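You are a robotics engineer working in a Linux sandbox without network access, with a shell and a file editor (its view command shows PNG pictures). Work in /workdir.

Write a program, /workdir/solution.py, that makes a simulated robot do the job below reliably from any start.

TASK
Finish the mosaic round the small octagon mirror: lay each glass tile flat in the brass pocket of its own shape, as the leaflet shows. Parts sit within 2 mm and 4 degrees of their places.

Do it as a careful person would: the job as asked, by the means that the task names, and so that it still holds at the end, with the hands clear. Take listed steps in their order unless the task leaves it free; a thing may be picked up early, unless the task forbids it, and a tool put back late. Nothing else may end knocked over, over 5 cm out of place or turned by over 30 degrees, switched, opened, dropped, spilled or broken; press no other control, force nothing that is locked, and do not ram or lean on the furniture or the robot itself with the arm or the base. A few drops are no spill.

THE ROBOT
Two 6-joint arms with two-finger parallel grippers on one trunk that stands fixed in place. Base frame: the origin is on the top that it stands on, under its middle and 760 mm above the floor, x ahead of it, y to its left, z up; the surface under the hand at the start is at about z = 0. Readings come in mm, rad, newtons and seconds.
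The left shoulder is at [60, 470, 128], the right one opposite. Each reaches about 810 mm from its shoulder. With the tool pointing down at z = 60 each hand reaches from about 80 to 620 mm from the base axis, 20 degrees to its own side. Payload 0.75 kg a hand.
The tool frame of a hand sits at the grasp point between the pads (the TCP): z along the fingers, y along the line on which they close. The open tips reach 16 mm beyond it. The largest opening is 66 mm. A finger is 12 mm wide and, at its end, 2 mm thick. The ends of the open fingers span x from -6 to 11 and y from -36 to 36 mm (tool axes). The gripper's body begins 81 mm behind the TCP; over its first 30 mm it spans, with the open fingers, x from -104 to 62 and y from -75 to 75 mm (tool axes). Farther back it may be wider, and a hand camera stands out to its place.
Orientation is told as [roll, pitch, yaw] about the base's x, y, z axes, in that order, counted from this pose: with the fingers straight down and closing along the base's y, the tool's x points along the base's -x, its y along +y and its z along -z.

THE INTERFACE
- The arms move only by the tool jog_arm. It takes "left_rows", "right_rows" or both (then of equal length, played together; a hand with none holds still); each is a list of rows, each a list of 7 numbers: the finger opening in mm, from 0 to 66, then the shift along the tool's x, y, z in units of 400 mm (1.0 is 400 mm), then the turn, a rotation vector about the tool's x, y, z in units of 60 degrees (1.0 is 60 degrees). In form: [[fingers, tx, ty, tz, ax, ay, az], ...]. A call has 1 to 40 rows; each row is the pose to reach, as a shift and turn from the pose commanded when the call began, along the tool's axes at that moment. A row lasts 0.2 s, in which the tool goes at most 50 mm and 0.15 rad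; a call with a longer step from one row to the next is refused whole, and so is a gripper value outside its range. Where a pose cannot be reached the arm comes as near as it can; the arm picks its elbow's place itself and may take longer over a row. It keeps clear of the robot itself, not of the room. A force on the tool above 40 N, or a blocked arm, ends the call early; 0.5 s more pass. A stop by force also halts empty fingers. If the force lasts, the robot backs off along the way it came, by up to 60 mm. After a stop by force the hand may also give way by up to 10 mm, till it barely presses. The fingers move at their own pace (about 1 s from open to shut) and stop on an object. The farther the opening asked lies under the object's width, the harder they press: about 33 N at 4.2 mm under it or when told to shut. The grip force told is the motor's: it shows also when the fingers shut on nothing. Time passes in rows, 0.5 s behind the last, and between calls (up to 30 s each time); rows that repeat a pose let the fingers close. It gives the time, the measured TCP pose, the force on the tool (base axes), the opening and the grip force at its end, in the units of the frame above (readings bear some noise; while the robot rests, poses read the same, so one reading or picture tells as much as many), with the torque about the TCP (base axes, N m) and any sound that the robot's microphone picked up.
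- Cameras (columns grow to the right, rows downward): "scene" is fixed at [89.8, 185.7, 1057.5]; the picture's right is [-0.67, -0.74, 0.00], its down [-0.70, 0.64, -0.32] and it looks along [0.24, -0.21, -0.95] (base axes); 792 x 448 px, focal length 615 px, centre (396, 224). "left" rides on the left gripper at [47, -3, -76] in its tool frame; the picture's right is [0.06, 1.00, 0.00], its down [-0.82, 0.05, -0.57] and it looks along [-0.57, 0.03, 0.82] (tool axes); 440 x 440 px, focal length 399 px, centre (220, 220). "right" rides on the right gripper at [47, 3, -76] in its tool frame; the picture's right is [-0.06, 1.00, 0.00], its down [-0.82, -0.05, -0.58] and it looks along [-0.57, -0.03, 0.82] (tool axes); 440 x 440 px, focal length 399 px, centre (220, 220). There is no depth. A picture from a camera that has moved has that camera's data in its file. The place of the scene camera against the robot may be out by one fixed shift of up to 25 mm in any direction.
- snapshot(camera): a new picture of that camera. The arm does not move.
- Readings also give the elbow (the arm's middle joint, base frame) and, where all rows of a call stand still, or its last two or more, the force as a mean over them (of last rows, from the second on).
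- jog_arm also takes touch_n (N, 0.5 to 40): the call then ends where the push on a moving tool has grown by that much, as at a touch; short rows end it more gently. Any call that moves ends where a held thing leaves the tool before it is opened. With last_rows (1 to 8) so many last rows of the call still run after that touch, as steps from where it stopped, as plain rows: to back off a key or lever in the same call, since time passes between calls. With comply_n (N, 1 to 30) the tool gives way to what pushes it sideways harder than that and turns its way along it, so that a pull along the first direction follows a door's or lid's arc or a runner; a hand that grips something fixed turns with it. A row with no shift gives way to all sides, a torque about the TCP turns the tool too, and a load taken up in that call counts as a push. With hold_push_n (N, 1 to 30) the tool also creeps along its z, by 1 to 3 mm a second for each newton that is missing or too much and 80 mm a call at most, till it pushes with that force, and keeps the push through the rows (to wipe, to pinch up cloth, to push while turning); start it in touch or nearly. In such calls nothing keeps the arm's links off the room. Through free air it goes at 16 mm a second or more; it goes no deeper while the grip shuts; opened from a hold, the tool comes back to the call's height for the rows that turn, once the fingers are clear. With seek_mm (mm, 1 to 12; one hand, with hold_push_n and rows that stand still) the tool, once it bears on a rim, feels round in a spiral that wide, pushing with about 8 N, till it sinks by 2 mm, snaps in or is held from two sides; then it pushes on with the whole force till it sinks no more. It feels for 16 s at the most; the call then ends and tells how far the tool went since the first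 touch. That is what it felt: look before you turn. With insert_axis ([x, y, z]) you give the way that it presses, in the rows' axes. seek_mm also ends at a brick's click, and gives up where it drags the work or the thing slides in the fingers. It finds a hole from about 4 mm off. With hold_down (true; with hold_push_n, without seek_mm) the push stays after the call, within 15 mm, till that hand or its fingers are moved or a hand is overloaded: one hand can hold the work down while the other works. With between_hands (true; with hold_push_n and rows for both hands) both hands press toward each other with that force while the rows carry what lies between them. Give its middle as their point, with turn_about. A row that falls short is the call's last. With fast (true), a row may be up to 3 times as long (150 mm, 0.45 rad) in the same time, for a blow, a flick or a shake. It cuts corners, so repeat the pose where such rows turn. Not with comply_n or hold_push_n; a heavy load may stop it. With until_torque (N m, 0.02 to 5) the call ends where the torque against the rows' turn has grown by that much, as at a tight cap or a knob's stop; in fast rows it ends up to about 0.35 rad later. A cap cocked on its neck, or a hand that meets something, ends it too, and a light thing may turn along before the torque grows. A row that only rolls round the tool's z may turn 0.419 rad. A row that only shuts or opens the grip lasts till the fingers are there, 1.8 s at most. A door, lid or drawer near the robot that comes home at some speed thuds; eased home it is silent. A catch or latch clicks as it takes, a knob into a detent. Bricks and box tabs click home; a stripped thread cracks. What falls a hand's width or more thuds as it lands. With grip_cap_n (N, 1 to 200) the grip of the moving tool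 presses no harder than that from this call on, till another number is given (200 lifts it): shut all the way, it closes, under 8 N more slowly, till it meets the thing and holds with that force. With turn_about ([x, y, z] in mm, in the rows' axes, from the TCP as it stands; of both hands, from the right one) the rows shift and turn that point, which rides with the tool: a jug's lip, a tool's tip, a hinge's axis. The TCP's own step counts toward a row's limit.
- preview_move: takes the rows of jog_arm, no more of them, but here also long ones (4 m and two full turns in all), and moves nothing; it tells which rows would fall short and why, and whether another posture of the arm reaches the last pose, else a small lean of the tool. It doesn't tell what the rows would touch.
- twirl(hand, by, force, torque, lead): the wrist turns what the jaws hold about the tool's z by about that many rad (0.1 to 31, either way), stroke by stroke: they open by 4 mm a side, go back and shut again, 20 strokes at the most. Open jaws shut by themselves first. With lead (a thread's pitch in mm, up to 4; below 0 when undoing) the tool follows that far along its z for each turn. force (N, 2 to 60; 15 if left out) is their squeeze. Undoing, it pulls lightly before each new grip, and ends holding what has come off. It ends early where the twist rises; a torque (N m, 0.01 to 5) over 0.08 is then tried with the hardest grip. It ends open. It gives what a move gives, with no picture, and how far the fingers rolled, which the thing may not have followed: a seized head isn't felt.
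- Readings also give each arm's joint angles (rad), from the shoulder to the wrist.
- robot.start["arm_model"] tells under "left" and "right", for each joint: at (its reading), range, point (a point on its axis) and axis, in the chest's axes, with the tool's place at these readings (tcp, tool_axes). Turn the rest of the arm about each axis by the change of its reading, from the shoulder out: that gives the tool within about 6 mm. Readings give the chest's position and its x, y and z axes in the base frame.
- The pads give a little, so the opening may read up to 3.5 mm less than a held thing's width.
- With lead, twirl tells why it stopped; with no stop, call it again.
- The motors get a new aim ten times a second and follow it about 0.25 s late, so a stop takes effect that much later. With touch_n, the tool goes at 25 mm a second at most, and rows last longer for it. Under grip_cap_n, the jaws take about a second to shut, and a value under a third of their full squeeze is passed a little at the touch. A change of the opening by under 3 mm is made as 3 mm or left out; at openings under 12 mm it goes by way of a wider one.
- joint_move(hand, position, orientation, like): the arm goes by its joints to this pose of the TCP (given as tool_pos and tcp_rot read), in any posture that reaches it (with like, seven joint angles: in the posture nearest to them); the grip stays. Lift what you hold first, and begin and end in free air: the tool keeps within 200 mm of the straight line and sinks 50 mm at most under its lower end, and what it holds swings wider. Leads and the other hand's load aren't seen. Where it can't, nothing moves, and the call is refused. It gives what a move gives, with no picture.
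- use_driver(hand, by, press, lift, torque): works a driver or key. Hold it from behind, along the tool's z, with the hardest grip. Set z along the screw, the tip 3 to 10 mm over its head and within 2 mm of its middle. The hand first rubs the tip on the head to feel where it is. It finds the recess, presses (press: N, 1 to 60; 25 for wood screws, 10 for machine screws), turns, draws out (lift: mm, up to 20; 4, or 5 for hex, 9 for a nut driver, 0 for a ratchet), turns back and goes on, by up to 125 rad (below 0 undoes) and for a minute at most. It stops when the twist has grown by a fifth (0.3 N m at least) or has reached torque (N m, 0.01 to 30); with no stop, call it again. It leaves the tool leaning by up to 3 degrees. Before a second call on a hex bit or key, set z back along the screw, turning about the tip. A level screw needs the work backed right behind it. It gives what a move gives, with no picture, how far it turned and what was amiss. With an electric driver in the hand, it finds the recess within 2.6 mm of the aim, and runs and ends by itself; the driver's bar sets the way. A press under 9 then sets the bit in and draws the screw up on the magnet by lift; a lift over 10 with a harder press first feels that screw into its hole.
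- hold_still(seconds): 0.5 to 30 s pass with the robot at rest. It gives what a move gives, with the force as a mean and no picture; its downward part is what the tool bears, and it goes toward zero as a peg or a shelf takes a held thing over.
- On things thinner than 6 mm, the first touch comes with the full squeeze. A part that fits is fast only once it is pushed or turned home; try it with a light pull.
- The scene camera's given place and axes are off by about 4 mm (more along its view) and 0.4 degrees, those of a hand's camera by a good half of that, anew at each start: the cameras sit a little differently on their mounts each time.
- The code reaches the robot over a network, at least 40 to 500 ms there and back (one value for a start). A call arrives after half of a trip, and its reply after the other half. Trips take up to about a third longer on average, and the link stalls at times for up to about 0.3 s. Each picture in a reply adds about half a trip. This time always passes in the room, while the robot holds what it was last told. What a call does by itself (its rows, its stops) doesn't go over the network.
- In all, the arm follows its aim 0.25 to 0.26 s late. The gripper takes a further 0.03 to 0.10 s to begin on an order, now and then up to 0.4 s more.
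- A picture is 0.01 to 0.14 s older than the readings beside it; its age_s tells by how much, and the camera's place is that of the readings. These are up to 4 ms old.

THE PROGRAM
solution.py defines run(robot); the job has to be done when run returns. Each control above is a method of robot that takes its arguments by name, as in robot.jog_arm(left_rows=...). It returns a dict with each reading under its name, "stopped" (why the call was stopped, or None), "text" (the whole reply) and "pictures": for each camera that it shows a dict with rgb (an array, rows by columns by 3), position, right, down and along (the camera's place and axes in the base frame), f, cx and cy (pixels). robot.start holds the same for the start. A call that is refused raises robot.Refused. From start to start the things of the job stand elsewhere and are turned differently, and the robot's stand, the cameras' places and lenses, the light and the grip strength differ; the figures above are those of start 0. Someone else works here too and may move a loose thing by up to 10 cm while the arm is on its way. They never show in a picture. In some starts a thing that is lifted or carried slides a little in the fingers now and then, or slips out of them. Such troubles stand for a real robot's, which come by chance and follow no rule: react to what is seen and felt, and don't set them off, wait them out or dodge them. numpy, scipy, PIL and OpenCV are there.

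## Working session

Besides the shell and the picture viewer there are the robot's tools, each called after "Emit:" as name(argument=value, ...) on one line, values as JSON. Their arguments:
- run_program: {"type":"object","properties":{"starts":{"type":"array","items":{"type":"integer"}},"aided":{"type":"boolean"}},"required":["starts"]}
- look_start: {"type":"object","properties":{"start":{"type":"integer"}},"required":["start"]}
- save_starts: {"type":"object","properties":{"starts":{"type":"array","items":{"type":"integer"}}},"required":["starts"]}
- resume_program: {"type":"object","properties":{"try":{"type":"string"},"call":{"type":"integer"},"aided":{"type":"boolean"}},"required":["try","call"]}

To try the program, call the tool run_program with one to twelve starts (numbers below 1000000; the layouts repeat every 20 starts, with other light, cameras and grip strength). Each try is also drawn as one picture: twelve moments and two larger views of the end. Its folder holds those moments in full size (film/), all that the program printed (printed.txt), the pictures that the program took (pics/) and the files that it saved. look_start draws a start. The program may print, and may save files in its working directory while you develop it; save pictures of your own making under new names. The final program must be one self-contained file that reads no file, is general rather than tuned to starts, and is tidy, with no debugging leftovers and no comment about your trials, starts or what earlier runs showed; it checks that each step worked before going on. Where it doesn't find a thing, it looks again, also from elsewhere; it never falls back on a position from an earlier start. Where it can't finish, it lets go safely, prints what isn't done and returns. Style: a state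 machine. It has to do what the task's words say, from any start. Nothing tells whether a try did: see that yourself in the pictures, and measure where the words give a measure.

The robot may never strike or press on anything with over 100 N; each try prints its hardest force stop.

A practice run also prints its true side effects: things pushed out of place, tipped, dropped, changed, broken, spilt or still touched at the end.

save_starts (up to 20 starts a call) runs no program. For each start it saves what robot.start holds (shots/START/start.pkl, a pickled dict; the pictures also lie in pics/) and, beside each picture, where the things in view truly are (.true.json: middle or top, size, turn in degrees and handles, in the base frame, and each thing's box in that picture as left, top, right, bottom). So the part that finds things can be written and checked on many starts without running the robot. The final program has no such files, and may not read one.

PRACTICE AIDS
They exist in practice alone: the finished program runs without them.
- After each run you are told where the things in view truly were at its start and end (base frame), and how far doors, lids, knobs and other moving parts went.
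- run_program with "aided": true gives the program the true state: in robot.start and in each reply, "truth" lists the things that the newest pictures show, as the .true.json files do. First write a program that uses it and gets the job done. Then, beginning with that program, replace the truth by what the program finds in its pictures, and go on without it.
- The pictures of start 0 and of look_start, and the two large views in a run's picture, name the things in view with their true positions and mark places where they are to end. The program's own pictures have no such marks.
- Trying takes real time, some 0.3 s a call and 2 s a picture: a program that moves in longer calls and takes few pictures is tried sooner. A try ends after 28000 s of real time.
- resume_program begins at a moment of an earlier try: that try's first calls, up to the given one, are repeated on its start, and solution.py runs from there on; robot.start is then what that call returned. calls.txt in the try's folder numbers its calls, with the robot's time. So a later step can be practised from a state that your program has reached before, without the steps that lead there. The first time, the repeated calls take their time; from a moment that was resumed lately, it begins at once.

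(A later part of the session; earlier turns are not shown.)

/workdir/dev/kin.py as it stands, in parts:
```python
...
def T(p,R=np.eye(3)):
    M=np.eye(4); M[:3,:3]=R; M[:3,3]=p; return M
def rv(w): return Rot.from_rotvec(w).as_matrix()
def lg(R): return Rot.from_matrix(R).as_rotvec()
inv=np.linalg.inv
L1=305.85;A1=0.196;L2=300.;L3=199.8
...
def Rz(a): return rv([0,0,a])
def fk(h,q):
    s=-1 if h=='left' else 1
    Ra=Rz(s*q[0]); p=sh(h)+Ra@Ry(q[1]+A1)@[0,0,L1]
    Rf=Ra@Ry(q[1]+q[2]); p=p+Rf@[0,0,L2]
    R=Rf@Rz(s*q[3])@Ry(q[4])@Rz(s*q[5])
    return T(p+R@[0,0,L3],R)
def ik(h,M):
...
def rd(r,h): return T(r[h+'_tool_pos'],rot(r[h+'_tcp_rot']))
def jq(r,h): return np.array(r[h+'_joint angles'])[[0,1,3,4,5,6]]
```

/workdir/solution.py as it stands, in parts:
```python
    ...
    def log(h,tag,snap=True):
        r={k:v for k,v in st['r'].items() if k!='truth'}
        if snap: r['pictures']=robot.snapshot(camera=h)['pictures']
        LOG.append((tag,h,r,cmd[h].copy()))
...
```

```bash
cd /workdir/dev; cat > t2.py <<'E'
from kin import *
np.set_printoptions(precision=1,suppress=True,linewidth=200,floatmode='fixed',sign=' ')
L=pickle.load(open('../runs/003_start0/log.pkl','rb'))
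qp=None
for tag,h,r,cmd in L:
    if h!='left': continue
    M=rd(r,h); q=jq(r,h); p=r['pictures'][h]; qc=ik(h,cmd)
    C=T(p['position'],np.array([p['right'],p['down'],p['along']]).T)
    if qp is None: qp=qc
    print(tag,''.join('+' if x>1e-5 else '-' if x<-1e-5 else '0' for x in qc-qp),np.round((q-qc)*1000).astype(int),(M-cmd)[:3,3],(inv(M)@C)[:3,3], r[h+'_contact_force'], '' if tag=='cal' else M[:3,3])
    qp=qc
E
python3 t2.py
```

```text
cal 000000 [-1  1 28 -1 -4  9] [-1.9  4.7 -8.7] [ 47.2  -3.5 -75.7] [-6.5, 12.4, -2.3] 
cal -+-+-- [-2  3 20 -9  2  2] [-0.9  5.6 -7.4] [ 47.0  -2.7 -75.8] [-8.1, 11.7, -1.9] 
cal +-+--+ [ -7  32   3   5   4 -10] [  1.6   2.4 -17.5] [ 47.1  -3.6 -75.4] [8.6, -13.3, 1.5] 
cal -+-++- [ 3  4 20 -8 -7  2] [-0.9  1.9 -8.8] [ 47.2  -2.8 -75.8] [-10.8, 13.1, -4.4] 
cal +-+-++ [ 2 34  3  2 -4 -4] [ -0.6  -1.3 -18.4] [ 47.9  -3.5 -75.9] [8.4, -16.5, 1.1] 
cal -+++-- [  0  10 -11  -2   8   0] [ 0.3 -0.7 -1.6] [ 47.5  -3.0 -75.1] [1.4, -1.5, 4.1] 
cal +-++-+ [-5 36 -7 -4 12 -6] [  1.8   2.2 -15.4] [ 47.9  -2.9 -75.3] [7.8, -12.3, -0.1] 
cal -+-+++ [ 4 12  1 -9 10  3] [-1.6  2.0 -6.6] [ 47.4  -2.7 -75.8] [-8.8, 8.8, -1.8] 
cal ++---- [  1   9  10   5   8   3] [-2.9  3.4 -8.8] [ 47.7  -3.0 -75.8] [-7.4, 11.0, -0.9] 
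cal --++-+ [ 3 33  1 -3 -1 -2] [ -1.0   0.0 -14.8] [ 47.7  -2.7 -76.1] [7.0, -9.2, -0.3] 
cal ++--++ [ 0  5 18 -1 -7 -5] [-1.1  3.2 -7.8] [ 46.7  -2.1 -76.2] [-5.7, 11.7, -1.7] 
cal +-+--- [-3 31  1  0  1  7] [  1.1   2.2 -15.4] [ 47.4  -2.6 -75.7] [5.7, -12.1, -0.7] 
cal -+-+++ [-3  2 16 -7  0 -6] [ 0.1  4.2 -5.3] [ 47.2  -2.6 -75.9] [-7.7, 9.0, -4.0] 
cal ++---+ [  0   8  14   8   7 -11] [-3.1  3.2 -7.5] [ 47.2  -1.7 -75.7] [-4.2, 10.1, -2.6] 
cal +-+--+ [-3 30 -5  6  7 -7] [  0.9  -0.5 -10.8] [ 47.7  -2.3 -75.0] [3.1, -11.1, 2.5] 
cal -+-+++ [-2  2 21 -7 -3 -2] [-0.5  4.4 -6.5] [ 46.6  -2.5 -75.5] [-8.0, 12.6, -3.4] 
cal ++---+ [ 1 -1 30  9 -2 -5] [-3.3  5.8 -8.8] [ 46.1  -2.5 -75.6] [-3.5, 15.6, -1.3] 
cal -+-++- [-1  3 24 -4 -8  2] [-0.0  2.7 -7.9] [ 47.0  -2.1 -76.0] [-8.4, 17.3, -3.9] 
cal +-++-+ [-2 36  0 -2  6  1] [  0.2   3.3 -18.6] [ 46.9  -2.0 -75.9] [6.6, -14.2, -1.6] 
cal ----++ [ 0 33 19  3 -8 -3] [ -2.1   3.5 -23.0] [ 46.4  -1.9 -75.8] [0.6, -0.7, -4.6] 
cal -+-+-+ [ 2  6 17 -4  4 -9] [-3.2  4.7 -9.1] [ 46.3  -2.8 -76.1] [-6.3, 10.1, -1.6] 
cal -+--+- [  1   4  25  -1 -11   2] [-1.8  2.8 -9.0] [ 46.3  -2.8 -76.1] [-9.3, 14.3, -1.8] 
cal --+--+ [ 1 36 -2  1  2 -7] [ -1.0   1.7 -18.4] [ 46.0  -2.7 -75.3] [10.0, -14.6, -1.0] 
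cal -+-+++ [ -1   1  30  -7 -12 -11] [ -0.5   3.3 -10.3] [ 47.1  -3.0 -76.9] [-9.6, 13.2, -3.4] 
cal +-+--+ [-3 25  4  6  1 -6] [  0.3   1.5 -15.5] [ 46.4  -3.5 -75.3] [7.9, -11.8, 2.2] 
cal +-+++- [ -4  34   9  -1 -11   0] [  1.3   2.0 -20.2] [ 46.2  -2.6 -75.5] [9.0, -15.0, -1.0] 
s0 --+--- [ 1 36 -4  5  2 -3] [ -1.7   0.8 -15.8] [ 46.8  -1.7 -75.5] [7.1, -11.6, -2.0] [ 328.3   78.8   54.2]
still 000000 [-1 33 -1  5  0 -3] [ -2.0   1.7 -15.8] [ 46.8  -2.2 -75.8] [7.3, -10.2, -1.1] [ 328.0   79.7   54.2]
still 000000 [-1 33  1  5  0 -3] [ -2.0   1.8 -15.6] [ 46.9  -2.3 -75.8] [7.5, -10.2, -1.9] [ 328.0   79.8   54.4]
still 000000 [-1 31  1  5  0 -3] [ -2.0   2.0 -15.4] [ 46.4  -2.3 -76.0] [5.5, -8.8, -1.7] [ 328.0   80.0   54.6]
step0 -+-0+- [ 1 27  8  5 -2 -1] [ -3.3   2.2 -15.0] [ 46.6  -2.4 -75.7] [2.0, -5.4, -2.0] [ 328.7   80.2   55.0]
step0 -+-0+- [ 2 23 14  5 -5 -1] [ -4.4   2.8 -14.7] [ 46.3  -2.0 -75.7] [-1.1, 1.7, -3.7] [ 329.6   80.8   55.3]
step0 -+-0+- [ 1 19 17  5 -3 -2] [ -3.8   3.6 -13.5] [ 46.7  -2.4 -76.1] [-4.4, 4.9, -4.4] [ 332.2   81.6   56.5]
step0 -+-0+- [ 2 16 17  5 -4 -1] [ -4.3   3.1 -11.8] [ 46.4  -2.5 -75.8] [-3.7, 4.8, -3.2] [ 333.7   81.1   58.2]
step0 +-+0-+ [-2 17 10  5 -1 -6] [ -1.6   3.3 -11.6] [ 46.6  -2.2 -75.7] [-1.9, 2.0, -2.3] [ 334.4   81.3   58.4]
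step0 +-+0-+ [-5 21  4  3  1 -6] [ -0.5   2.6 -11.5] [ 47.2  -2.3 -75.5] [4.9, -6.8, -0.7] [ 333.5   80.6   58.5]
step0 +-+0-+ [-4 25  1  0  4 -4] [  0.4   3.3 -12.3] [ 47.0  -2.3 -75.6] [6.5, -10.1, 0.0] [ 332.4   81.3   57.7]
step0 +-+0-+ [-3 29 -1  0  2 -3] [ -0.5   2.6 -13.6] [ 46.5  -2.1 -75.9] [6.9, -9.3, -0.6] [ 329.5   80.6   56.4]
step0 +-+0-+ [-2 32  0  0  2 -4] [ -0.3   3.1 -15.1] [ 46.8  -2.4 -75.6] [8.1, -10.9, -0.9] [ 327.7   81.1   54.9]
step0 +-+0-+ [-5 35  0  0  2 -5] [  0.1   3.3 -16.2] [ 47.2  -2.3 -75.2] [9.0, -11.9, -1.9] [ 326.1   81.3   53.8]
step0 -+-0+- [ 1 32  7  0  0 -1] [ -2.3   3.4 -16.4] [ 46.9  -2.4 -75.6] [3.1, -4.3, -3.7] [ 325.7   81.4   53.6]
step0 -+-0+- [ 4 26 13  0 -3  2] [ -4.3   3.3 -16.1] [ 46.9  -2.3 -75.6] [-0.4, 0.3, -4.2] [ 325.7   81.3   53.9]
step1 --+0-- [  4  31   3   0   1   4] [ -3.2   2.1 -15.8] [ 46.4  -2.5 -75.8] [4.6, -6.7, -2.0] [ 326.8   82.1   54.2]
step1 --+0-- [ 4 37 -1  0  2  2] [ -2.6   1.4 -16.5] [ 46.6  -2.3 -75.6] [7.3, -12.0, -2.2] [ 327.4   83.4   53.5]
step1 --+0-- [  3  35   0   0   1   3] [ -2.9   1.3 -16.2] [ 46.6  -2.1 -75.6] [8.3, -11.5, -1.4] [ 327.1   85.3   53.8]
step1 --+0-- [ 4 36 -4  0  5  4] [ -2.4   0.5 -15.8] [ 46.6  -2.0 -75.9] [8.2, -11.1, -1.1] [ 327.6   86.5   54.2]
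step1 ++-0++ [  2  31   4   0   1   2] [ -2.4   2.6 -15.7] [ 46.7  -2.1 -76.0] [4.6, -7.1, -1.8] [ 327.6   86.6   54.3]
step1 ++-0++ [-1 25 13  0 -3 -1] [ -2.3   4.6 -15.4] [ 46.7  -2.1 -75.9] [1.1, -0.7, -3.0] [ 327.7   86.6   54.6]
step1 ++-0++ [-2 19 17  0 -4 -2] [ -2.3   5.3 -13.7] [ 47.0  -2.2 -75.8] [-2.5, 3.5, -3.4] [ 327.7   85.3   56.3]
step1 ++-0++ [-5 14 17  0 -3 -5] [ -1.7   5.5 -11.3] [ 46.6  -2.2 -75.8] [-3.9, 6.1, -1.8] [ 328.3   83.5   58.7]
step1 ++-0++ [-3  8 20  0 -3 -3] [-1.8  5.6 -9.6] [ 46.6  -2.2 -76.1] [-5.3, 7.9, -2.2] [ 328.2   81.6   60.4]
step1 ++-0++ [-2  4 18  0 -3 -3] [-1.5  5.1 -6.7] [ 46.4  -2.9 -75.6] [-6.6, 10.3, -1.3] [ 328.5   79.1   63.3]
step1 --+0-- [ 0 11  6  0  3 -1] [-1.4  2.3 -6.8] [ 46.5  -2.3 -75.6] [-1.7, 1.4, 0.5] [ 328.6   78.3   63.2]
step1 --+0-- [ 2 17 -4  0  6  1] [-1.4  0.3 -6.9] [ 46.5  -2.2 -75.6] [1.5, -4.5, 1.6] [ 328.6   78.3   63.1]
step2 0--0+0 [  2  19   0   0   1   1] [-1.5  0.5 -9.1] [ 46.6  -2.2 -75.7] [3.1, -5.1, 0.4] [ 328.5   78.5   62.9]
step2 0--0+0 [ 2 21  5 -2 -2  1] [ -1.6   1.2 -11.0] [ 46.9  -2.2 -75.7] [1.2, -3.7, -0.8] [ 328.4   79.2   63.0]
step2 0--0+0 [ 2 23  8 -2  0  1] [ -2.5   2.4 -13.3] [ 46.6  -2.2 -76.0] [0.2, -0.6, -2.6] [ 327.5   80.4   62.7]
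step2 0--0+0 [ 1 25 10 -2 -2  1] [ -2.8   2.9 -15.0] [ 46.4  -2.0 -75.8] [-0.5, -1.5, -3.5] [ 327.2   80.9   63.0]
step2 0++0-0 [ 1 23  6 -2  4  1] [ -2.4   2.6 -12.4] [ 46.5  -2.2 -75.4] [0.4, -1.9, -0.9] [ 327.6   80.6   63.6]
step2 0++0-0 [ 1 19  3 -2  2  1] [ -2.0   1.7 -10.6] [ 46.5  -1.9 -75.8] [3.1, -4.6, 1.0] [ 328.0   79.7   63.4]
step2 0++0-0 [ 1 17  0 -2  2  1] [-1.2  1.1 -8.5] [ 46.6  -2.3 -75.7] [3.7, -5.7, 2.2] [ 328.8   79.1   63.5]
step2 0++0-0 [ 1 15 -1 -2  4  1] [-1.4  1.6 -7.5] [ 46.8  -2.4 -76.0] [4.1, -5.7, 1.4] [ 328.6   79.6   62.5]
step2 0++0-0 [ 1 13  3 -2  1  1] [-1.2  1.5 -7.3] [ 46.9  -2.1 -75.8] [2.9, -4.6, 1.6] [ 328.8   79.5   60.7]
step2 0++0-0 [ 1 10  0 -2  4  1] [-1.0  1.2 -5.5] [ 46.8  -2.0 -75.9] [-0.5, -1.0, 1.7] [ 329.0   79.2   60.5]
step2 0--0+0 [ 1 13  5 -2 -2  1] [-0.9  1.1 -7.7] [ 46.7  -2.2 -75.9] [-0.1, -0.4, 0.1] [ 329.1   79.1   60.3]
step2 0--0+0 [ 1 15  8 -2 -1  1] [-2.1  2.4 -9.6] [ 46.5  -2.3 -75.8] [-1.4, 1.6, -1.5] [ 327.9   80.4   60.4]
yaw 00000+ [ 1 15  6  2  2 -8] [-2.6  2.8 -9.5] [ 46.7  -2.2 -75.6] [-2.0, 1.8, -1.7] [ 327.4   80.8   60.5]
yaw 00000+ [ 1 15  6  2  0 -8] [-2.4  2.2 -9.4] [ 46.5  -2.5 -75.7] [2.1, -3.4, 0.7] [ 327.6   80.2   60.6]
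yaw 00000+ [ 1 15  6  0  2 -6] [-2.2  2.9 -9.3] [ 46.4  -2.4 -75.5] [-0.3, -0.3, 0.5] [ 327.8   80.9   60.7]
yaw 00000+ [ 1 15  6  0  2 -6] [-2.0  3.0 -9.3] [ 46.6  -2.8 -75.5] [-0.6, 0.6, 0.1] [ 328.0   81.0   60.7]
yaw 00000- [-1 15  6  3  0  1] [-2.1  2.3 -9.4] [ 46.6  -2.1 -75.6] [-1.7, 2.1, -1.3] [ 327.9   80.3   60.6]
yaw 00000- [-1 15  6 -2 -1  6] [-1.2  2.9 -9.2] [ 46.8  -2.2 -75.5] [0.7, -1.0, 0.6] [ 328.8   80.9   60.8]
yaw 00000- [-1 15  6  2  0 -2] [-1.9  2.7 -9.4] [ 46.5  -2.3 -75.8] [-2.5, 2.0, -0.5] [ 328.1   80.7   60.6]
yaw 00000- [-1 15  6  2 -3 -1] [-1.7  2.2 -9.3] [ 46.4  -2.4 -75.8] [0.9, -1.6, 1.6] [ 328.3   80.2   60.7]
yaw 00000- [-1 15  6 -2  4  5] [-2.0  3.4 -9.3] [ 46.5  -2.3 -75.7] [-2.1, 4.1, -1.6] [ 328.0   81.4   60.7]
yaw 00000- [-1 15  6 -2  0  4] [-1.6  2.9 -9.3] [ 46.5  -2.0 -75.9] [0.0, -0.4, -0.1] [ 328.4   80.9   60.7]
```

```bash
cd /workdir/dev; cat > t3.py <<'E'
from kin import *
import cv2
L=pickle.load(open('../runs/002_start0/log.pkl','rb'))
r=[x for x in L if x[0]=='b'][0][2]; p=r['pictures']['left']
# outer rim centre-line corners picked from picture b; model frame: x toward hanger, y left
px=np.array([[292,367],[153,347],[77,262],[67,130],[183,20],[340,33],[426,160]],float)
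ang=np.radians([22.5,-22.5,-67.5,-112.5,-157.5,157.5,112.5])
Rr=104/np.cos(np.pi/8)
P=np.c_[Rr*np.cos(ang),Rr*np.sin(ang),0*ang]
K=np.array([[p['f'],0,p['cx']],[0,p['f'],p['cy']],[0,0,1]])
_,rvec,t=cv2.solvePnP(P,px,K,None)
print(cv2.projectPoints(P,rvec,t,K,None)[0][:,0]-px)
M=T(t.ravel(),rv(rvec.ravel())); print(inv(M)); print(p['position'])
S=4
u,v=np.meshgrid(np.arange(1000),np.arange(1000))
X=np.stack([(500-v)/S,(500-u)/S,0*u],-1)@M[:3,:3].T+M[:3,3]
im=cv2.remap(p['rgb'][:,:,::-1],(X[...,0]/X[...,2]*p['f']+220).astype('f'),(X[...,1]/X[...,2]*p['f']+220).astype('f'),cv2.INTER_CUBIC)
cv2.imwrite('../v/a.png',im)
E
python3 t3.py
```

```text
[[-5.61071686 -1.7518731 ]
 [ 8.76415934  4.51218858]
 [-3.87458733 -0.84194888]
 [ 3.14242841 -4.19620259]
 [-3.81427481  0.69895191]
 [-0.06360487  1.76000325]
 [ 1.90233983 -0.07754868]]
[[-8.79270910e-02  9.51654514e-01  2.94317029e-01 -6.71721007e+01]
 [ 9.94591683e-01  1.00269596e-01 -2.70812059e-02 -4.70964452e+00]
 [-5.52830013e-02  2.90344098e-01 -9.55324078e-01  2.34943050e+02]
 [ 0.00000000e+00  0.00000000e+00  0.00000000e+00  1.00000000e+00]]
[277.1  -6.6 255.7]
```

View /workdir/v/a.png

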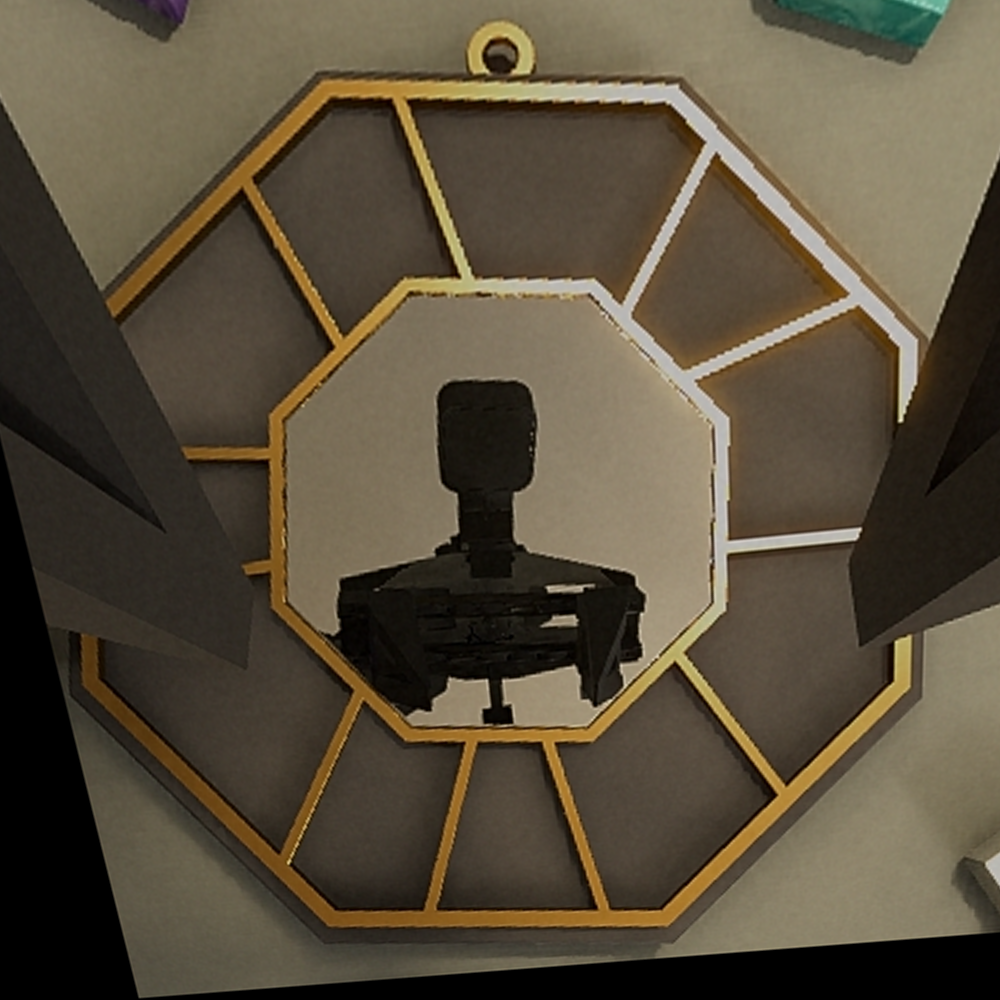

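```bash
cd /workdir/dev; cat > mir.py <<'E'
from kin import *
import cv2
from scipy import ndimage as ndi
DP=np.array([[467,280,401,100],[337,345,250,188],[270,454,100,450],[272,568,100,580],[360,695,287,862],[470,742,432,912],[548,742,603,912],[680,657,783,790],[728,546,900,533],[692,377,852,303],[630,312,712,152]],float)
DA=np.arctan2(500-DP[:,[0,2]],510-DP[:,[1,3]])
G0=np.r_[104,56,DA.ravel()]
def octp(a,ap):
    k=np.round(a/(np.pi/4))*np.pi/4
    return ap/np.cos(a-k)*np.array([np.cos(a),np.sin(a)])
def strips(G):
    S=[]
    for ap,w in ((G[0],4.2),(G[1],3.3)):
        for k in range(8):
            a=(k+np.array([-.5,.5]))*np.pi/4; r=ap/np.cos(np.pi/8)
            S.append([r*np.cos(a[0]),r*np.sin(a[0]),r*np.cos(a[1]),r*np.sin(a[1]),w])
    for a,b in G[2:24].reshape(-1,2): S.append([*octp(a,G[1]),*octp(b,G[0]),3.0])
    return np.array(S)
S0=strips(G0); IDX=[];TT=[]
for i,s in enumerate(S0):
    l=np.hypot(*(s[2:4]-s[:2])); m=5 if i>=16 else 2
    for t in np.arange(m,l-m+.01,2.5): IDX.append(i);TT.append(t/l)
IDX=np.array(IDX);TT=np.array(TT)
def samples(G):
    S=strips(G)[IDX]; d=S[:,2:4]-S[:,:2]; P=S[:,:2]+TT[:,None]*d; d/=np.linalg.norm(d,axis=1)[:,None]
    z=np.zeros((len(P),1)); return np.c_[P,z],np.c_[d,z],S[:,4]
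def cam(p): return T(p['position'],Rot.from_matrix(np.array([p['right'],p['down'],p['along']]).T).as_matrix())
def proj(C,P,f=399.4,c=219.5):
    X=(P-C[:3,3])@C[:3,:3]; return X[...,:2]/np.maximum(X[...,2:],1)*f+c
def feat(rgb):
    a=rgb.astype('f'); return np.sqrt(np.maximum(a[...,0]-0.5*np.minimum(a[...,2],100),0)+10)
def fmask(p,M,w):
    Cc=inv(M)@cam(p); m=np.zeros((440,440),np.uint8)
    for s in (-1,1):
        P=np.array([[6,0,16],[-6,0,16],[6,2,16],[-14,0,-60],[30,45,-30],[-30,45,-60],[22,0,-60]],float); P[:,1]=s*(P[:,1]+w/2)
        cv2.fillConvexPoly(m,cv2.convexHull(proj(Cc,P).astype(np.int32)),1)
    return cv2.dilate(m,np.ones((25,25),np.uint8))
def samp(im,xy): 
    s=xy.shape[:-1]; xy=xy.reshape(s[0],-1,2).astype('f')
    return cv2.remap(im,xy[...,0],xy[...,1],cv2.INTER_LINEAR,borderMode=cv2.BORDER_REPLICATE).reshape(s+im.shape[2:])
def measure(F,mask,C,G,rng):
    P,D,W=samples(G); u=proj(C,P); t=proj(C,P+D)-u; t/=np.linalg.norm(t,axis=1)[:,None]; n=np.c_[-t[:,1],t[:,0]]
    hw=np.abs(((proj(C,P+np.c_[-D[:,1],D[:,0],D[:,2]]*W[:,None]/2)-u)*n).sum(1))
    v=(u>4).all(1)&(u<435).all(1); v[v]&=mask[u[v,1].astype(int),u[v,0].astype(int)]==0
    i=np.nonzero(v)[0]; u,n,hw,t=u[i],n[i],hw[i],t[i]
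    s=np.arange(-rng,rng+.01,.5)
    def at(o): return sum(samp(F,u[:,None]+n[:,None]*(s[None]+o[:,None])[...,None]+k*t[:,None]) for k in (-1.5,0,1.5))/3
    a=at(-hw+1)-at(-hw-1); b=at(hw-1)-at(hw+1); sc=np.sqrt(np.maximum(a,0)*np.maximum(b,0))
    k=np.clip(sc.argmax(1),1,len(s)-2); r=np.arange(len(i)); y0,y1,y2=sc[r,k-1],sc[r,k],sc[r,k+1]
    off=s[k]+.5*np.clip(.5*(y0-y2)/np.minimum(y0-2*y1+y2,-1e-6),-1,1)
    g=(y1>0.7)&(y1>=y0)&(y1>=y2)
    return i[g],(u+n*off[:,None])[g],n[g],len(i)
def solve(C,P,uv,n,sig,it=4):
    for _ in range(it):
        r=((proj(C,P)-uv)*n).sum(1); J=[]
        for k in range(6):
            d=np.zeros(6); d[k]=1e-4; J.append((((proj(C@T(d[:3],rv(d[3:])),P)-uv)*n).sum(1)-r)/1e-4)
        J=np.array(J).T; w=1/(1+(r/sig)**2)**2
        d=-np.linalg.solve(J.T@(J*w[:,None])+np.diag([1e-2]*3+[1e3]*3),J.T@(w*r)); C=C@T(d[:3],rv(d[3:]))
    return C,((proj(C,P)-uv)*n).sum(1)
def coarse(F,mask,C,G):
    s=2.; g=(np.arange(200)-99.5)*s; X,Y=np.meshgrid(g,g); uv=proj(C,np.stack([X,Y,0*X],-1))
    im=samp(cv2.GaussianBlur(F,(0,0),1),uv); v=(uv>0).all(-1)&(uv<439).all(-1)&(samp(mask,uv)==0)
    th=np.minimum(cv2.morphologyEx(im,cv2.MORPH_TOPHAT,np.ones((5,5),np.uint8)),3); th=(cv2.GaussianBlur(th,(0,0),1)-cv2.GaussianBlur(th,(0,0),4))*v
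    P,_,_=samples(G); best=[]
    for a in np.radians(np.arange(-12,13,2)):
        for sc in (.93,.965,1,1.035,1.07):
            Q=(P@Rz(a).T*sc/s+64.5).round().astype(int); t=np.zeros((130,130),'f'); t[Q[:,1],Q[:,0]]=1
            _,mx,_,l=cv2.minMaxLoc(cv2.matchTemplate(th.astype('f'),t,cv2.TM_CCORR)); best.append((mx,a,sc,(np.array(l)-35)*s))
    _,a,sc,o=max(best,key=lambda b:b[0]); C=inv(T([*o,0],Rz(a)))@C; C[:3,3]/=sc
    return C
def fit(r,h,G,C=None):
    p=r['pictures'][h]; F=feat(p['rgb']); m=fmask(p,rd(r,h),r[h+'_grip_width'])
    if C is None: C=coarse(F,m,T([-330,0,-27.5])@cam(p),G)
    P=samples(G)[0]
    for rng in (14,10,6,4,3,3):
        i,uv,n,N=measure(F,m,C,G,rng); C,res=solve(C,P[i],uv,n,rng/2.5)
    return C,i,uv,n,res,N
E
cat > t4.py <<'E'
from mir import *
from scipy.optimize import least_squares
np.set_printoptions(precision=2,suppress=True,linewidth=200)
D=[]
for s in range(3):
    for tag,h,r,cmd in pickle.load(open(f'../runs/003_start{s}/log.pkl','rb')): D.append(dict(s=s,tag=tag,h=h,r=r,cmd=cmd))
G=G0.copy(); K=np.array([399.4,219.5,219.5,0.])
cal=[d for d in D if d['tag']=='cal']
def pk(C,P,K):
    X=(P-C[:3,3])@C[:3,:3]; x=X[:,:2]/X[:,2:]; return x*(1+K[3]*(x**2).sum(1))[:,None]*K[0]+K[1:3]
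for it in range(4):
    H=np.zeros((28,28)); b=np.zeros(28); Hs={}
    for d in cal:
        C,i,uv,n,res,N=fit(d['r'],d['h'],G,d.get('C') if d.get('q',0)>.5 else None); d['C']=C; d['q']=(abs(res)<1).sum()/N; d['rms']=np.median(abs(res))
        if d['q']<.3: continue
        def f(x): return ((pk(C@T(x[:3],rv(x[3:6])),samples(G+x[6:30])[0][i],K+x[30:])-uv)*n).sum(1)
        r0=f(np.zeros(34)); J=np.array([(f(e*1e-5)-r0)/1e-5 for e in np.eye(34)]).T; w=1/(1+(r0/(2 if it<2 else 1))**2)**2
        A=J.T@(J*w[:,None]); g=J.T@(w*r0); Q=A[6:,:6]@inv(A[:6,:6]); Hi=A[6:,6:]-Q@A[:6,6:]; bi=g[6:]-Q@g[:6]; H+=Hi; b+=bi
        e=Hs.setdefault((d['s'],d['h']),[0,0]); e[0]=e[0]+Hi[24:,24:]; e[1]=e[1]+bi[24:]
    G[1:]-=np.linalg.solve(H[1:24,1:24],b[1:24])
    print(it,np.percentile([d['q'] for d in cal],[0,5,25,50,90]),np.median([d['rms'] for d in cal]),G[1])
for k,e in Hs.items(): print(k,np.round(-np.linalg.solve(e[0],e[1])*[1,1,1,100],2))
print(np.degrees(G[2:]).reshape(-1,2).tolist())
for d in D:
    C,i,uv,n,res,N=fit(d['r'],d['h'],G); d['C']=C; d['q']=(abs(res)<1).sum()/N; d['Cr']=cam(d['r']['pictures'][d['h']]); d['r']['pictures']=None
pickle.dump((G,D),open('cal.pkl','wb'))
E
time python3 t4.py
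```

```text
0 [0.36 0.47 0.6  0.68 0.8 ] 0.46680752144440985 56.48803505645775
1 [0.54 0.62 0.77 0.96 0.99] 0.1422627217310233 56.572236707330234
2 [0.55 0.64 0.76 0.96 0.99] 0.12018584957081799 56.59052879347774
3 [0.55 0.64 0.76 0.96 0.99] 0.1196177441887465 56.59514038553751
(0, 'left') [ 1.16  0.25 -0.25  0.33]
(0, 'right') [ 1.81  0.13  0.3  -0.11]
(1, 'left') [ 1.1   0.29 -0.01  0.17]
(1, 'right') [ 1.21  0.04  0.02 -0.08]
(2, 'left') [ 2.46  0.47  1.05 -0.11]
(2, 'right') [ 1.09  0.05 -0.13 -0.08]
[[7.591283516320543, 14.135991475171918], [44.243550688476, 37.81129203560848], [75.63415318028736, 82.12899340158495], [103.03214736112591, 101.92918696436247], [141.7404211140396, 148.17440278139125], [173.26031685195863, 169.97255343434267], [-168.10256418495607, -164.90606657710742], [-127.59745981281137, -134.14691280153565], [-98.2967723967762, -91.83710460852315], [-53.737008756083945, -59.12803919666542], [-32.136940635544086, -29.958530891849186]]
real	1m27.006s
user	1m26.387s
sys	0m0.599s
```

```bash
cd /workdir/dev; cat > t5.py <<'E'
from mir import *
from scipy.optimize import least_squares
np.set_printoptions(precision=2,suppress=True,linewidth=200)
G,D=pickle.load(open('cal.pkl','rb'))
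def grav(h,q):
    # generalised gravity torques of three point masses (unit: kg m)
    def U(q):
        M=fk(h,q); e=L1*np.cos(q[1]+A1); w=e+L2*np.cos(q[1]+q[2])
        return (1.0*e+0.8*w+0.9*(w+90*M[2,2]))/1000
    return -np.array([(U(q+e*1e-5)-U(q))/1e-5 for e in np.eye(6)])
for s in range(3):
  for h in ('left','right'):
    A=[d for d in D if d['s']==s and d['h']==h]
    X=[inv(rd(d['r'],h))@d['Cr'] for d in A]; X0=T(np.mean([x[:3,3] for x in X],0),Rot.from_matrix([x[:3,:3] for x in X]).mean().as_matrix())
    for d in A: d['q_']=ik(h,d['Cr']@inv(X0)); d['g']=grav(h,d['q_']); d['e']=d['q_']-ik(h,d['cmd'])
    cal=[d for d in A if d['tag']=='cal']
    def err(x,d):
        C=T(x[12:15]+[-330,0,-27.5])@fk(h,d['q_']+np.radians(x[:6]+x[16:22]*d['g']))@X0@T(x[6:9],rv(np.radians(x[9:12])))
        Cm=d['C'].copy(); Cm[:3,3]*=1+x[15]/100
        E=Cm@inv(C); tp=(C@inv(X0))[:3,3]; tp[2]=0
        return np.r_[E[:3,:3]@tp+E[:3,3]-tp,np.degrees(lg(E[:3,:3]))]
    print(s,h,X0[:3,3],'q',np.median([d['q'] for d in cal]))
    for sg in (1e-3,3):
        pr=np.r_[[3]*6,[2]*3,[.3]*3,[.5]*3,3,[sg]*6]
        f=lambda x:np.r_[np.concatenate([err(x,d)/[.3,.3,.3,.2,.2,.2] for d in cal]),x/pr]
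        x=least_squares(f,np.zeros(22),loss='soft_l1').x
        E=np.array([err(x,d) for d in cal]); print('  rms',E.std(0),'off',x[:6],'cam',x[6:12],'sc',x[15].round(2),'sag',x[16:22])
    if s==0 and h=='left':
        for d in A[::1]: print(d['tag'],err(x,d),np.round(d['e']*1000).astype(int),(d['Cr']@inv(X0))[:3,3])
E
time python3 t5.py
```

```text
0 left [ 46.77  -2.4  -75.74] q 0.9730806373732497
  rms [0.2  0.16 0.4  0.08 0.08 0.09] off [-1.91 -0.12 -0.55  6.33 -1.18  1.3 ] cam [-1.55 -2.86 -3.07  0.03 -0.02  0.  ] sc 0.25 sag [-0.  0.  0.  0. -0.  0.]
  rms [0.19 0.17 0.39 0.08 0.08 0.09] off [-1.92 -0.51 -0.47  6.33 -1.21  1.28] cam [-1.54 -2.91 -3.06  0.03 -0.02 -0.  ] sc 0.29 sag [ 0.    0.26  0.13  0.57 -0.64  0.  ]
cal [ 0.16  0.04  0.03 -0.15 -0.03 -0.03] [-2  0 29 -3 -4  9] [337.47  16.43 120.68]
cal [-0.29  0.15 -0.51 -0.16  0.04  0.08] [-3  4 18 -7  3  1] [379.23  25.    73.55]
cal [-0.08 -0.11 -0.07 -0.03  0.03 -0.03] [-8 30  8  2  1 -8] [360.33  58.37 131.82]
cal [ 0.08  0.43 -0.44 -0.05  0.08  0.13] [ 1  6 15 -8 -3  1] [410.22  16.52 139.75]
cal [ 0.25 -0.33  0.52 -0.09 -0.02  0.02] [ 0 29 11 -1 -4 -3] [341.46  34.78 148.39]
cal [-0.16 -0.01 -0.14 -0.04 -0.    0.01] [-1  9 -8 -2  8 -2] [364.46  59.81  99.61]
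cal [ 0.01 -0.07  0.08 -0.06  0.02 -0.06] [-5 34 -1 -5  9 -6] [312.87  66.87 102.11]
cal [ 0.13  0.06 -0.74 -0.04  0.09 -0.09] [ 2 10  3 -7 11  2] [384.74  84.91 115.33]
cal [-0.01 -0.02 -0.27 -0.    0.   -0.04] [-2  7 14  3  7  2] [371.11  23.36 100.43]
cal [-0.28  0.21 -0.71 -0.05  0.14 -0.13] [ 2 29  4 -3 -1 -3] [324.54  98.3  102.7 ]
cal [-0.07 -0.06 -0.09 -0.03  0.09 -0.07] [ 0  5 18 -4 -7 -4] [269.24  56.9   97.06]
cal [ 0.18 -0.1   0.28 -0.03 -0.04 -0.06] [-3 29  5 -3  1  5] [261.67  39.65  95.93]
cal [-0.08  0.46 -0.49 -0.11  0.27 -0.07] [-3  1 16 -5  0 -6] [313.29 109.81 143.76]
cal [ 0.27 -0.11  0.27 -0.06  0.06 -0.03] [ 0  5 16  5  5 -9] [262.79  41.11 140.62]
cal [ 0.34 -0.03  0.19 -0.07 -0.08 -0.09] [-4 28 -1  5  7 -6] [211.22  82.05 153.37]
cal [ 0.09 -0.01 -0.21 -0.1   0.13  0.04] [-1  3 20 -6 -3 -1] [298.61  55.04 116.51]
cal [-0.23 -0.13  1.03 -0.06 -0.04  0.02] [ 0  0 29  6 -1 -4] [201.75 -37.15 112.64]
cal [-0.52  0.03  0.17 -0.04  0.14  0.28] [-1  1 26 -3 -7  1] [283.6    1.52 102.05]
cal [-0.1  -0.08  0.24  0.12 -0.1  -0.05] [-2 35  2 -3  2  1] [267.55  -0.98  57.12]
cal [ 0.04 -0.06  0.24 -0.05  0.07 -0.04] [-1 33 19  1 -6 -3] [276.93   5.42  92.05]
cal [-0.04 -0.13 -0.11  0.06  0.02 -0.03] [ 1  5 17 -4  4 -5] [288.69 -29.05  81.81]
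cal [-0.1   0.24  0.14 -0.2   0.11  0.11] [ 0  6 18 -4 -7  2] [330.62 -16.94  68.98]
cal [-0.07 -0.06  0.1   0.09  0.09 -0.03] [-1 35  0 -2  0 -7] [334.4   14.99  58.42]
cal [-0.01  0.26 -0.52 -0.16  0.1   0.14] [ -1   3  23  -7  -8 -11] [355.17  -6.41 137.88]
cal [ 0.18  0.05  0.2  -0.11  0.11  0.04] [-5 25  3  0  2 -5] [363.4  -28.23 116.65]
cal [-0.03 -0.04  0.16  0.1  -0.09 -0.11] [-4 34  9 -1 -8 -1] [304.37   2.49  80.85]
s0 [ 0.34  0.24 -0.68 -0.35  0.06 -0.27] [ 0 34 -1  4  1 -1] [328.28  79.52  54.03]
still [ 0.29  0.37 -0.66 -0.34  0.04 -0.26] [ 0 32  1  4  0 -1] [328.1   79.8   54.34]
still [ 0.32  0.35 -0.64 -0.28  0.03 -0.26] [ 0 31  3  4  0 -1] [328.02  79.97  54.55]
still [-0.06  0.27 -0.72 -0.3   0.03 -0.24] [-1 31  2  3  0 -2] [328.35  80.16  54.87]
step0 [ 0.09  0.64 -0.67 -0.29  0.02 -0.23] [ 1 27  8  3 -3  0] [328.87  80.26  54.97]
step0 [ 0.05  0.35 -0.72 -0.24 -0.01 -0.25] [ 1 22 15  4 -5  0] [330.08  81.2   55.28]
step0 [ 0.15  0.36 -0.79 -0.21 -0.02 -0.23] [ 1 18 16  3 -5 -1] [332.4   81.54  56.94]
step0 [-0.04  0.55 -0.87 -0.18 -0.03 -0.22] [ 2 15 16  3 -5 -1] [334.02  81.14  58.2 ]
step0 [ 0.16  0.38 -0.71 -0.21 -0.02 -0.23] [-3 18 11  4 -3 -6] [334.52  81.58  58.29]
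step0 [ 0.15  0.18 -0.63 -0.24  0.02 -0.21] [-2 21  5 -1 -1 -2] [333.29  80.91  58.37]
step0 [ 0.31  0.28 -0.71 -0.21 -0.01 -0.23] [-4 25  3 -1  2 -4] [332.18  81.45  57.61]
step0 [ 0.07  0.25 -0.74 -0.26  0.01 -0.25] [-3 28  1 -1  3 -2] [329.78  80.91  56.57]
step0 [ 0.11  0.42 -0.8  -0.25 -0.   -0.26] [-3 31  1 -1  2 -2] [327.65  81.21  54.8 ]
step0 [ 0.23  0.31 -0.48 -0.27 -0.   -0.28] [-3 34  3 -1  0 -2] [325.54  81.47  53.25]
step0 [ 0.26  0.34 -0.5  -0.22  0.   -0.28] [ 1 30  9 -1 -2  1] [325.46  81.44  53.46]
step0 [ 0.29  0.34 -0.5  -0.25  0.   -0.28] [ 4 25 15 -1 -4  5] [325.48  81.43  53.76]
step1 [ 0.08  0.57 -0.75 -0.27 -0.   -0.26] [ 3 31  3 -1  1  4] [327.11  82.01  54.28]
step1 [-0.05  0.42 -0.79 -0.28  0.02 -0.26] [ 3 35  0 -2  2  3] [327.69  83.58  53.47]
step1 [ 0.19  0.28 -0.69 -0.23 -0.02 -0.27] [ 3 33  2 -1  1  4] [327.17  85.71  53.66]
step1 [ 0.2   0.22 -1.   -0.28 -0.02 -0.27] [ 4 35 -3 -2  4  4] [327.72  87.02  54.39]
step1 [ 0.17  0.31 -1.04 -0.23 -0.03 -0.27] [ 1 30  6 -2  1  2] [327.74  87.01  54.6 ]
step1 [ 0.18  0.28 -0.96 -0.19 -0.01 -0.26] [-1 24 14 -2 -3 -1] [327.76  86.97  54.81]
step1 [-0.    0.37 -0.94 -0.24 -0.03 -0.25] [-2 19 18 -2 -3 -1] [327.54  85.4   56.35]
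step1 [-0.02  0.41 -0.79 -0.21 -0.01 -0.24] [-4 14 17 -2 -1 -3] [328.52  83.8   58.84]
step1 [ 0.02  0.26 -0.76 -0.21 -0.01 -0.26] [-3  8 20 -2 -4 -2] [328.35  81.78  60.76]
step1 [-0.11  0.52 -0.7  -0.22 -0.01 -0.24] [-3  5 15 -2 -1 -2] [328.86  78.65  63.18]
step1 [ 0.04  0.46 -0.64 -0.28  0.03 -0.24] [ 0 12  5 -2  2  0] [328.87  78.45  63.08]
step1 [ 0.04  0.43 -0.67 -0.25  0.01 -0.25] [ 2 17 -4 -2  6  2] [328.86  78.57  62.97]
step2 [ 0.09  0.45 -0.63 -0.24  0.04 -0.24] [ 2 19  0 -2  0  3] [328.74  78.7   62.86]
step2 [ 0.17  0.26 -0.88 -0.25  0.02 -0.25] [ 2 20  5 -2 -3  2] [328.34  79.48  63.01]
step2 [ 0.06  0.55 -0.75 -0.27 -0.01 -0.24] [ 2 23  7 -2  0  2] [327.68  80.54  63.02]
step2 [-0.2   0.33 -0.5  -0.23  0.02 -0.25] [ 1 25 11 -2 -2  1] [327.55  81.36  63.06]
step2 [-0.14  0.48 -0.52 -0.27  0.01 -0.25] [ 1 23  6 -2  1  1] [327.86  80.79  63.31]
step2 [ 0.17  0.14 -0.64 -0.27  0.02 -0.23] [ 1 19  5 -2  1  1] [328.22  80.21  63.45]
step2 [-0.16  0.39 -0.75 -0.27  0.02 -0.25] [ 1 18  0 -2  3  2] [329.03  79.27  63.46]
step2 [ 0.16  0.31 -0.97 -0.24 -0.   -0.23] [ 1 15  1 -2  4  1] [328.62  79.62  62.75]
step2 [ 0.    0.28 -0.8  -0.23 -0.   -0.26] [ 1 13  4 -2  0  1] [328.78  79.75  60.84]
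step2 [ 0.05  0.23 -0.83 -0.29  0.02 -0.26] [ 1 10  2 -2  3  1] [328.95  79.53  60.68]
step2 [-0.07  0.29 -0.8  -0.24  0.01 -0.26] [ 1 13  5 -2 -3  1] [329.17  79.39  60.49]
step2 [ 0.04  0.43 -0.71 -0.22  0.02 -0.25] [ 1 15  8 -2 -1  2] [328.15  80.57  60.42]
yaw [ 0.05  0.35 -0.67 -0.23  0.01 -0.26] [ 0 15  8  1  2 -7] [327.61  81.06  60.45]
yaw [ 0.04  0.44 -0.8  -0.25  0.01 -0.26] [ 0 15  7  1 -1 -5] [327.96  80.22  60.62]
yaw [ 0.06  0.09 -0.65 -0.29  0.01 -0.26] [ 0 15  9  1 -2 -6] [328.13  80.72  60.46]
yaw [ 0.16  0.32 -0.76 -0.35  0.02 -0.26] [ 0 15  8 -1 -3 -5] [328.4   80.3   60.56]
yaw [-0.09  0.22 -0.63 -0.3   0.05 -0.24] [-1 15  9  2 -1  2] [328.06  80.71  60.49]
yaw [ 0.15  0.23 -0.79 -0.32  0.02 -0.28] [ 0 14  9 -3 -2  8] [328.8   81.14  60.61]
yaw [-0.14  0.4  -0.84 -0.26  0.01 -0.25] [-1 16  7  0  1 -2] [328.4   80.82  60.71]
yaw [-0.09  0.4  -0.93 -0.29  0.03 -0.25] [-1 15  7  0 -2  0] [328.69  80.26  60.77]
yaw [ 0.04  0.46 -0.81 -0.21 -0.   -0.25] [ 0 15  7 -2  4  5] [328.31  81.55  60.72]
yaw [ 0.07  0.16 -0.95 -0.23  0.   -0.26] [-1 14  8 -2  0  5] [328.66  81.31  60.87]
0 right [ 47.5    2.8  -75.29] q 0.9156750572082379
  rms [0.12 0.14 0.26 0.18 0.16 0.07] off [ 0.63  0.23 -0.25 -2.28  0.59  3.21] cam [ 1.45 -0.59 -4.83 -0.13  0.13  0.09] sc -0.03 sag [-0. -0. -0.  0. -0.  0.]
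  rms [0.11 0.14 0.24 0.19 0.16 0.07] off [ 0.64  0.42 -0.34 -2.27  0.6   3.22] cam [ 1.47 -0.64 -4.72 -0.13  0.13  0.09] sc -0.05 sag [-0.   -0.12  0.06  0.68  0.18  0.  ]
1 left [ 47.02  -3.15 -75.77] q 0.9746096893610172
  rms [0.2  0.21 0.44 0.13 0.12 0.07] off [-0.86 -0.18 -0.13  2.87 -0.17 -1.97] cam [ 2.85  1.   -2.09  0.04  0.1   0.05] sc 0.2 sag [0. 0. 0. 0. 0. 0.]
  rms [0.19 0.22 0.43 0.13 0.11 0.07] off [-0.87 -0.43 -0.74  2.87 -0.19 -1.97] cam [ 2.86  0.79 -1.67  0.06  0.1   0.05] sc 0.14 sag [-0.    0.12  1.45  1.22 -0.03  0.  ]
1 right [ 46.76   3.02 -75.4 ] q 0.9422132281721323
  rms [0.18 0.18 0.24 0.15 0.17 0.08] off [ 0.05 -0.08 -0.07  0.06 -0.1   0.97] cam [-0.73  0.89  0.87 -0.28 -0.12 -0.05] sc 0.08 sag [-0.  0.  0.  0.  0.  0.]
  rms [0.19 0.17 0.23 0.15 0.17 0.08] off [ 0.04 -0.23 -0.47  0.07 -0.09  0.97] cam [-0.73  0.67  1.24 -0.27 -0.12 -0.05] sc 0.06 sag [-0.    0.07  0.9   1.3   0.51  0.  ]
2 left [ 46.8   -2.4  -75.74] q 0.9443324757004002
  rms [0.14 0.2  0.49 0.13 0.12 0.06] off [ 0.14  0.03  0.42 -0.59  0.28 -1.57] cam [-0.16  1.28  0.5  -0.11 -0.11 -0.05] sc -0.11 sag [-0. -0. -0.  0. -0.  0.]
  rms [0.15 0.21 0.46 0.13 0.12 0.06] off [ 0.13  0.42  1.21 -0.59  0.3  -1.58] cam [-0.18  1.63 -0.2  -0.13 -0.11 -0.05] sc -0.01 sag [ 0.   -0.21 -1.86 -1.78 -1.12  0.  ]
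2 right [ 47.47   2.76 -75.32] q 0.889256483426887
  rms [0.2  0.28 0.45 0.21 0.2  0.07] off [-1.53 -0.06  0.15  3.87  1.98 -4.32] cam [-0.96 -1.31  1.18 -0.   -0.01 -0.02] sc -0.2 sag [-0.  0.  0. -0. -0.  0.]
  rms [0.2  0.29 0.45 0.2  0.2  0.07] off [-1.54 -0.05  0.06  3.87  1.96 -4.33] cam [-0.96 -1.19  0.97 -0.01 -0.02 -0.02] sc -0.2 sag [-0.   -0.    0.2  -0.99 -0.83  0.  ]
real	0m13.954s
user	0m13.876s
sys	0m0.111s
```

```bash
cd /workdir/dev; cat > t6.py <<'E'
from mir import *
np.set_printoptions(precision=2,suppress=True,linewidth=200)
G,D=pickle.load(open('cal.pkl','rb'))
A=G[2:].reshape(-1,2)
def line(k):
    a,b=octp(A[k,0],G[1]),octp(A[k,1],G[0]); d=(b-a)/np.linalg.norm(b-a); n=np.array([-d[1],d[0]]); return n,n@a
def cut(n,c,ap,near):
    best=None
    for k in range(8):
        m=np.array([np.cos(k*np.pi/4),np.sin(k*np.pi/4)]); p=np.linalg.solve([n,m],[c,ap])
        if abs(p@[-m[1],m[0]])<=ap*np.tan(np.pi/8) and p@[np.cos(near),np.sin(near)]>0: return p
def poly(k,g,ai,ao):
    (n0,c0),(n1,c1)=line(k),line((k+1)%11); out=[]
    for ap in (ao,ai):
        p,q=cut(n0,c0+g,ap,A[k,0]),cut(n1,c1-g,ap,A[(k+1)%11,0]); a=np.arctan2(p[1],p[0]); b=a+(np.arctan2(q[1],q[0])-a)%(2*np.pi)
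        out.append([p]+[octp(t,ap) for t in (np.arange(-8,16)+.5)*np.pi/4 if a<t<b]+[q])
    return np.array(out[0]+out[1][::-1])
if __name__=='__main__':
  for k in range(11):
    print(k,[np.ptp(poly(k,1.5+c,58+c,102-c),axis=0)[::-1] for c in (.3,.5,.7)],len(poly(k,2,58.5,101.5)))
  L=pickle.load(open('../runs/003_start0/log.pkl','rb'))
  ims=[]
  for j in (27,22):
    d=D[j]; im=cv2.resize(L[j][2]['pictures']['left']['rgb'][:,:,::-1],None,fx=3,fy=3,interpolation=cv2.INTER_CUBIC)
    for k in range(11):
        P=poly(k,1.5,58,102)
        for z,c in ((0,(0,255,0)),(-5,(255,255,0))):
            for p,q in zip(P,np.roll(P,1,0)):
                for t in np.linspace(0,1,6):
                    u=proj(d['C'],np.r_[p+(q-p)*t,z]); cv2.circle(im,tuple(((u*3+1)*16).astype(int)),20,c,-1,cv2.LINE_AA,4)
    ims.append(im[:1000,400:1250])
  cv2.imwrite('../v/a.png',np.hstack(ims))
E
python3 t6.py
```

```text
0 [array([51.6 , 58.32]), array([51.05, 57.79]), array([50.51, 57.27])] 6
1 [array([60.  , 63.27]), array([59.55, 62.74]), array([59.1 , 62.22])] 6
2 [array([43.4, 32.4]), array([43.  , 31.96]), array([42.6 , 31.52])] 4
3 [array([64.3 , 71.91]), array([63.86, 71.33]), array([63.42, 70.74])] 6
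4 [array([44.98, 53.94]), array([44.49, 53.39]), array([43.99, 52.85])] 6
5 [array([41.33, 43.4 ]), array([40.8, 43. ]), array([40.26, 42.6 ])] 4
6 [array([57.52, 64.25]), array([56.97, 63.74]), array([56.43, 63.24])] 6
7 [array([54.14, 63.95]), array([53.68, 63.43]), array([53.21, 62.91])] 6
8 [array([52.52, 58.91]), array([51.98, 58.45]), array([51.44, 57.99])] 6
9 [array([55.43, 53.84]), array([54.84, 53.26]), array([54.25, 52.69])] 4
10 [array([74.68, 49.62]), array([74.15, 49.09]), array([73.61, 48.55])] 6
```

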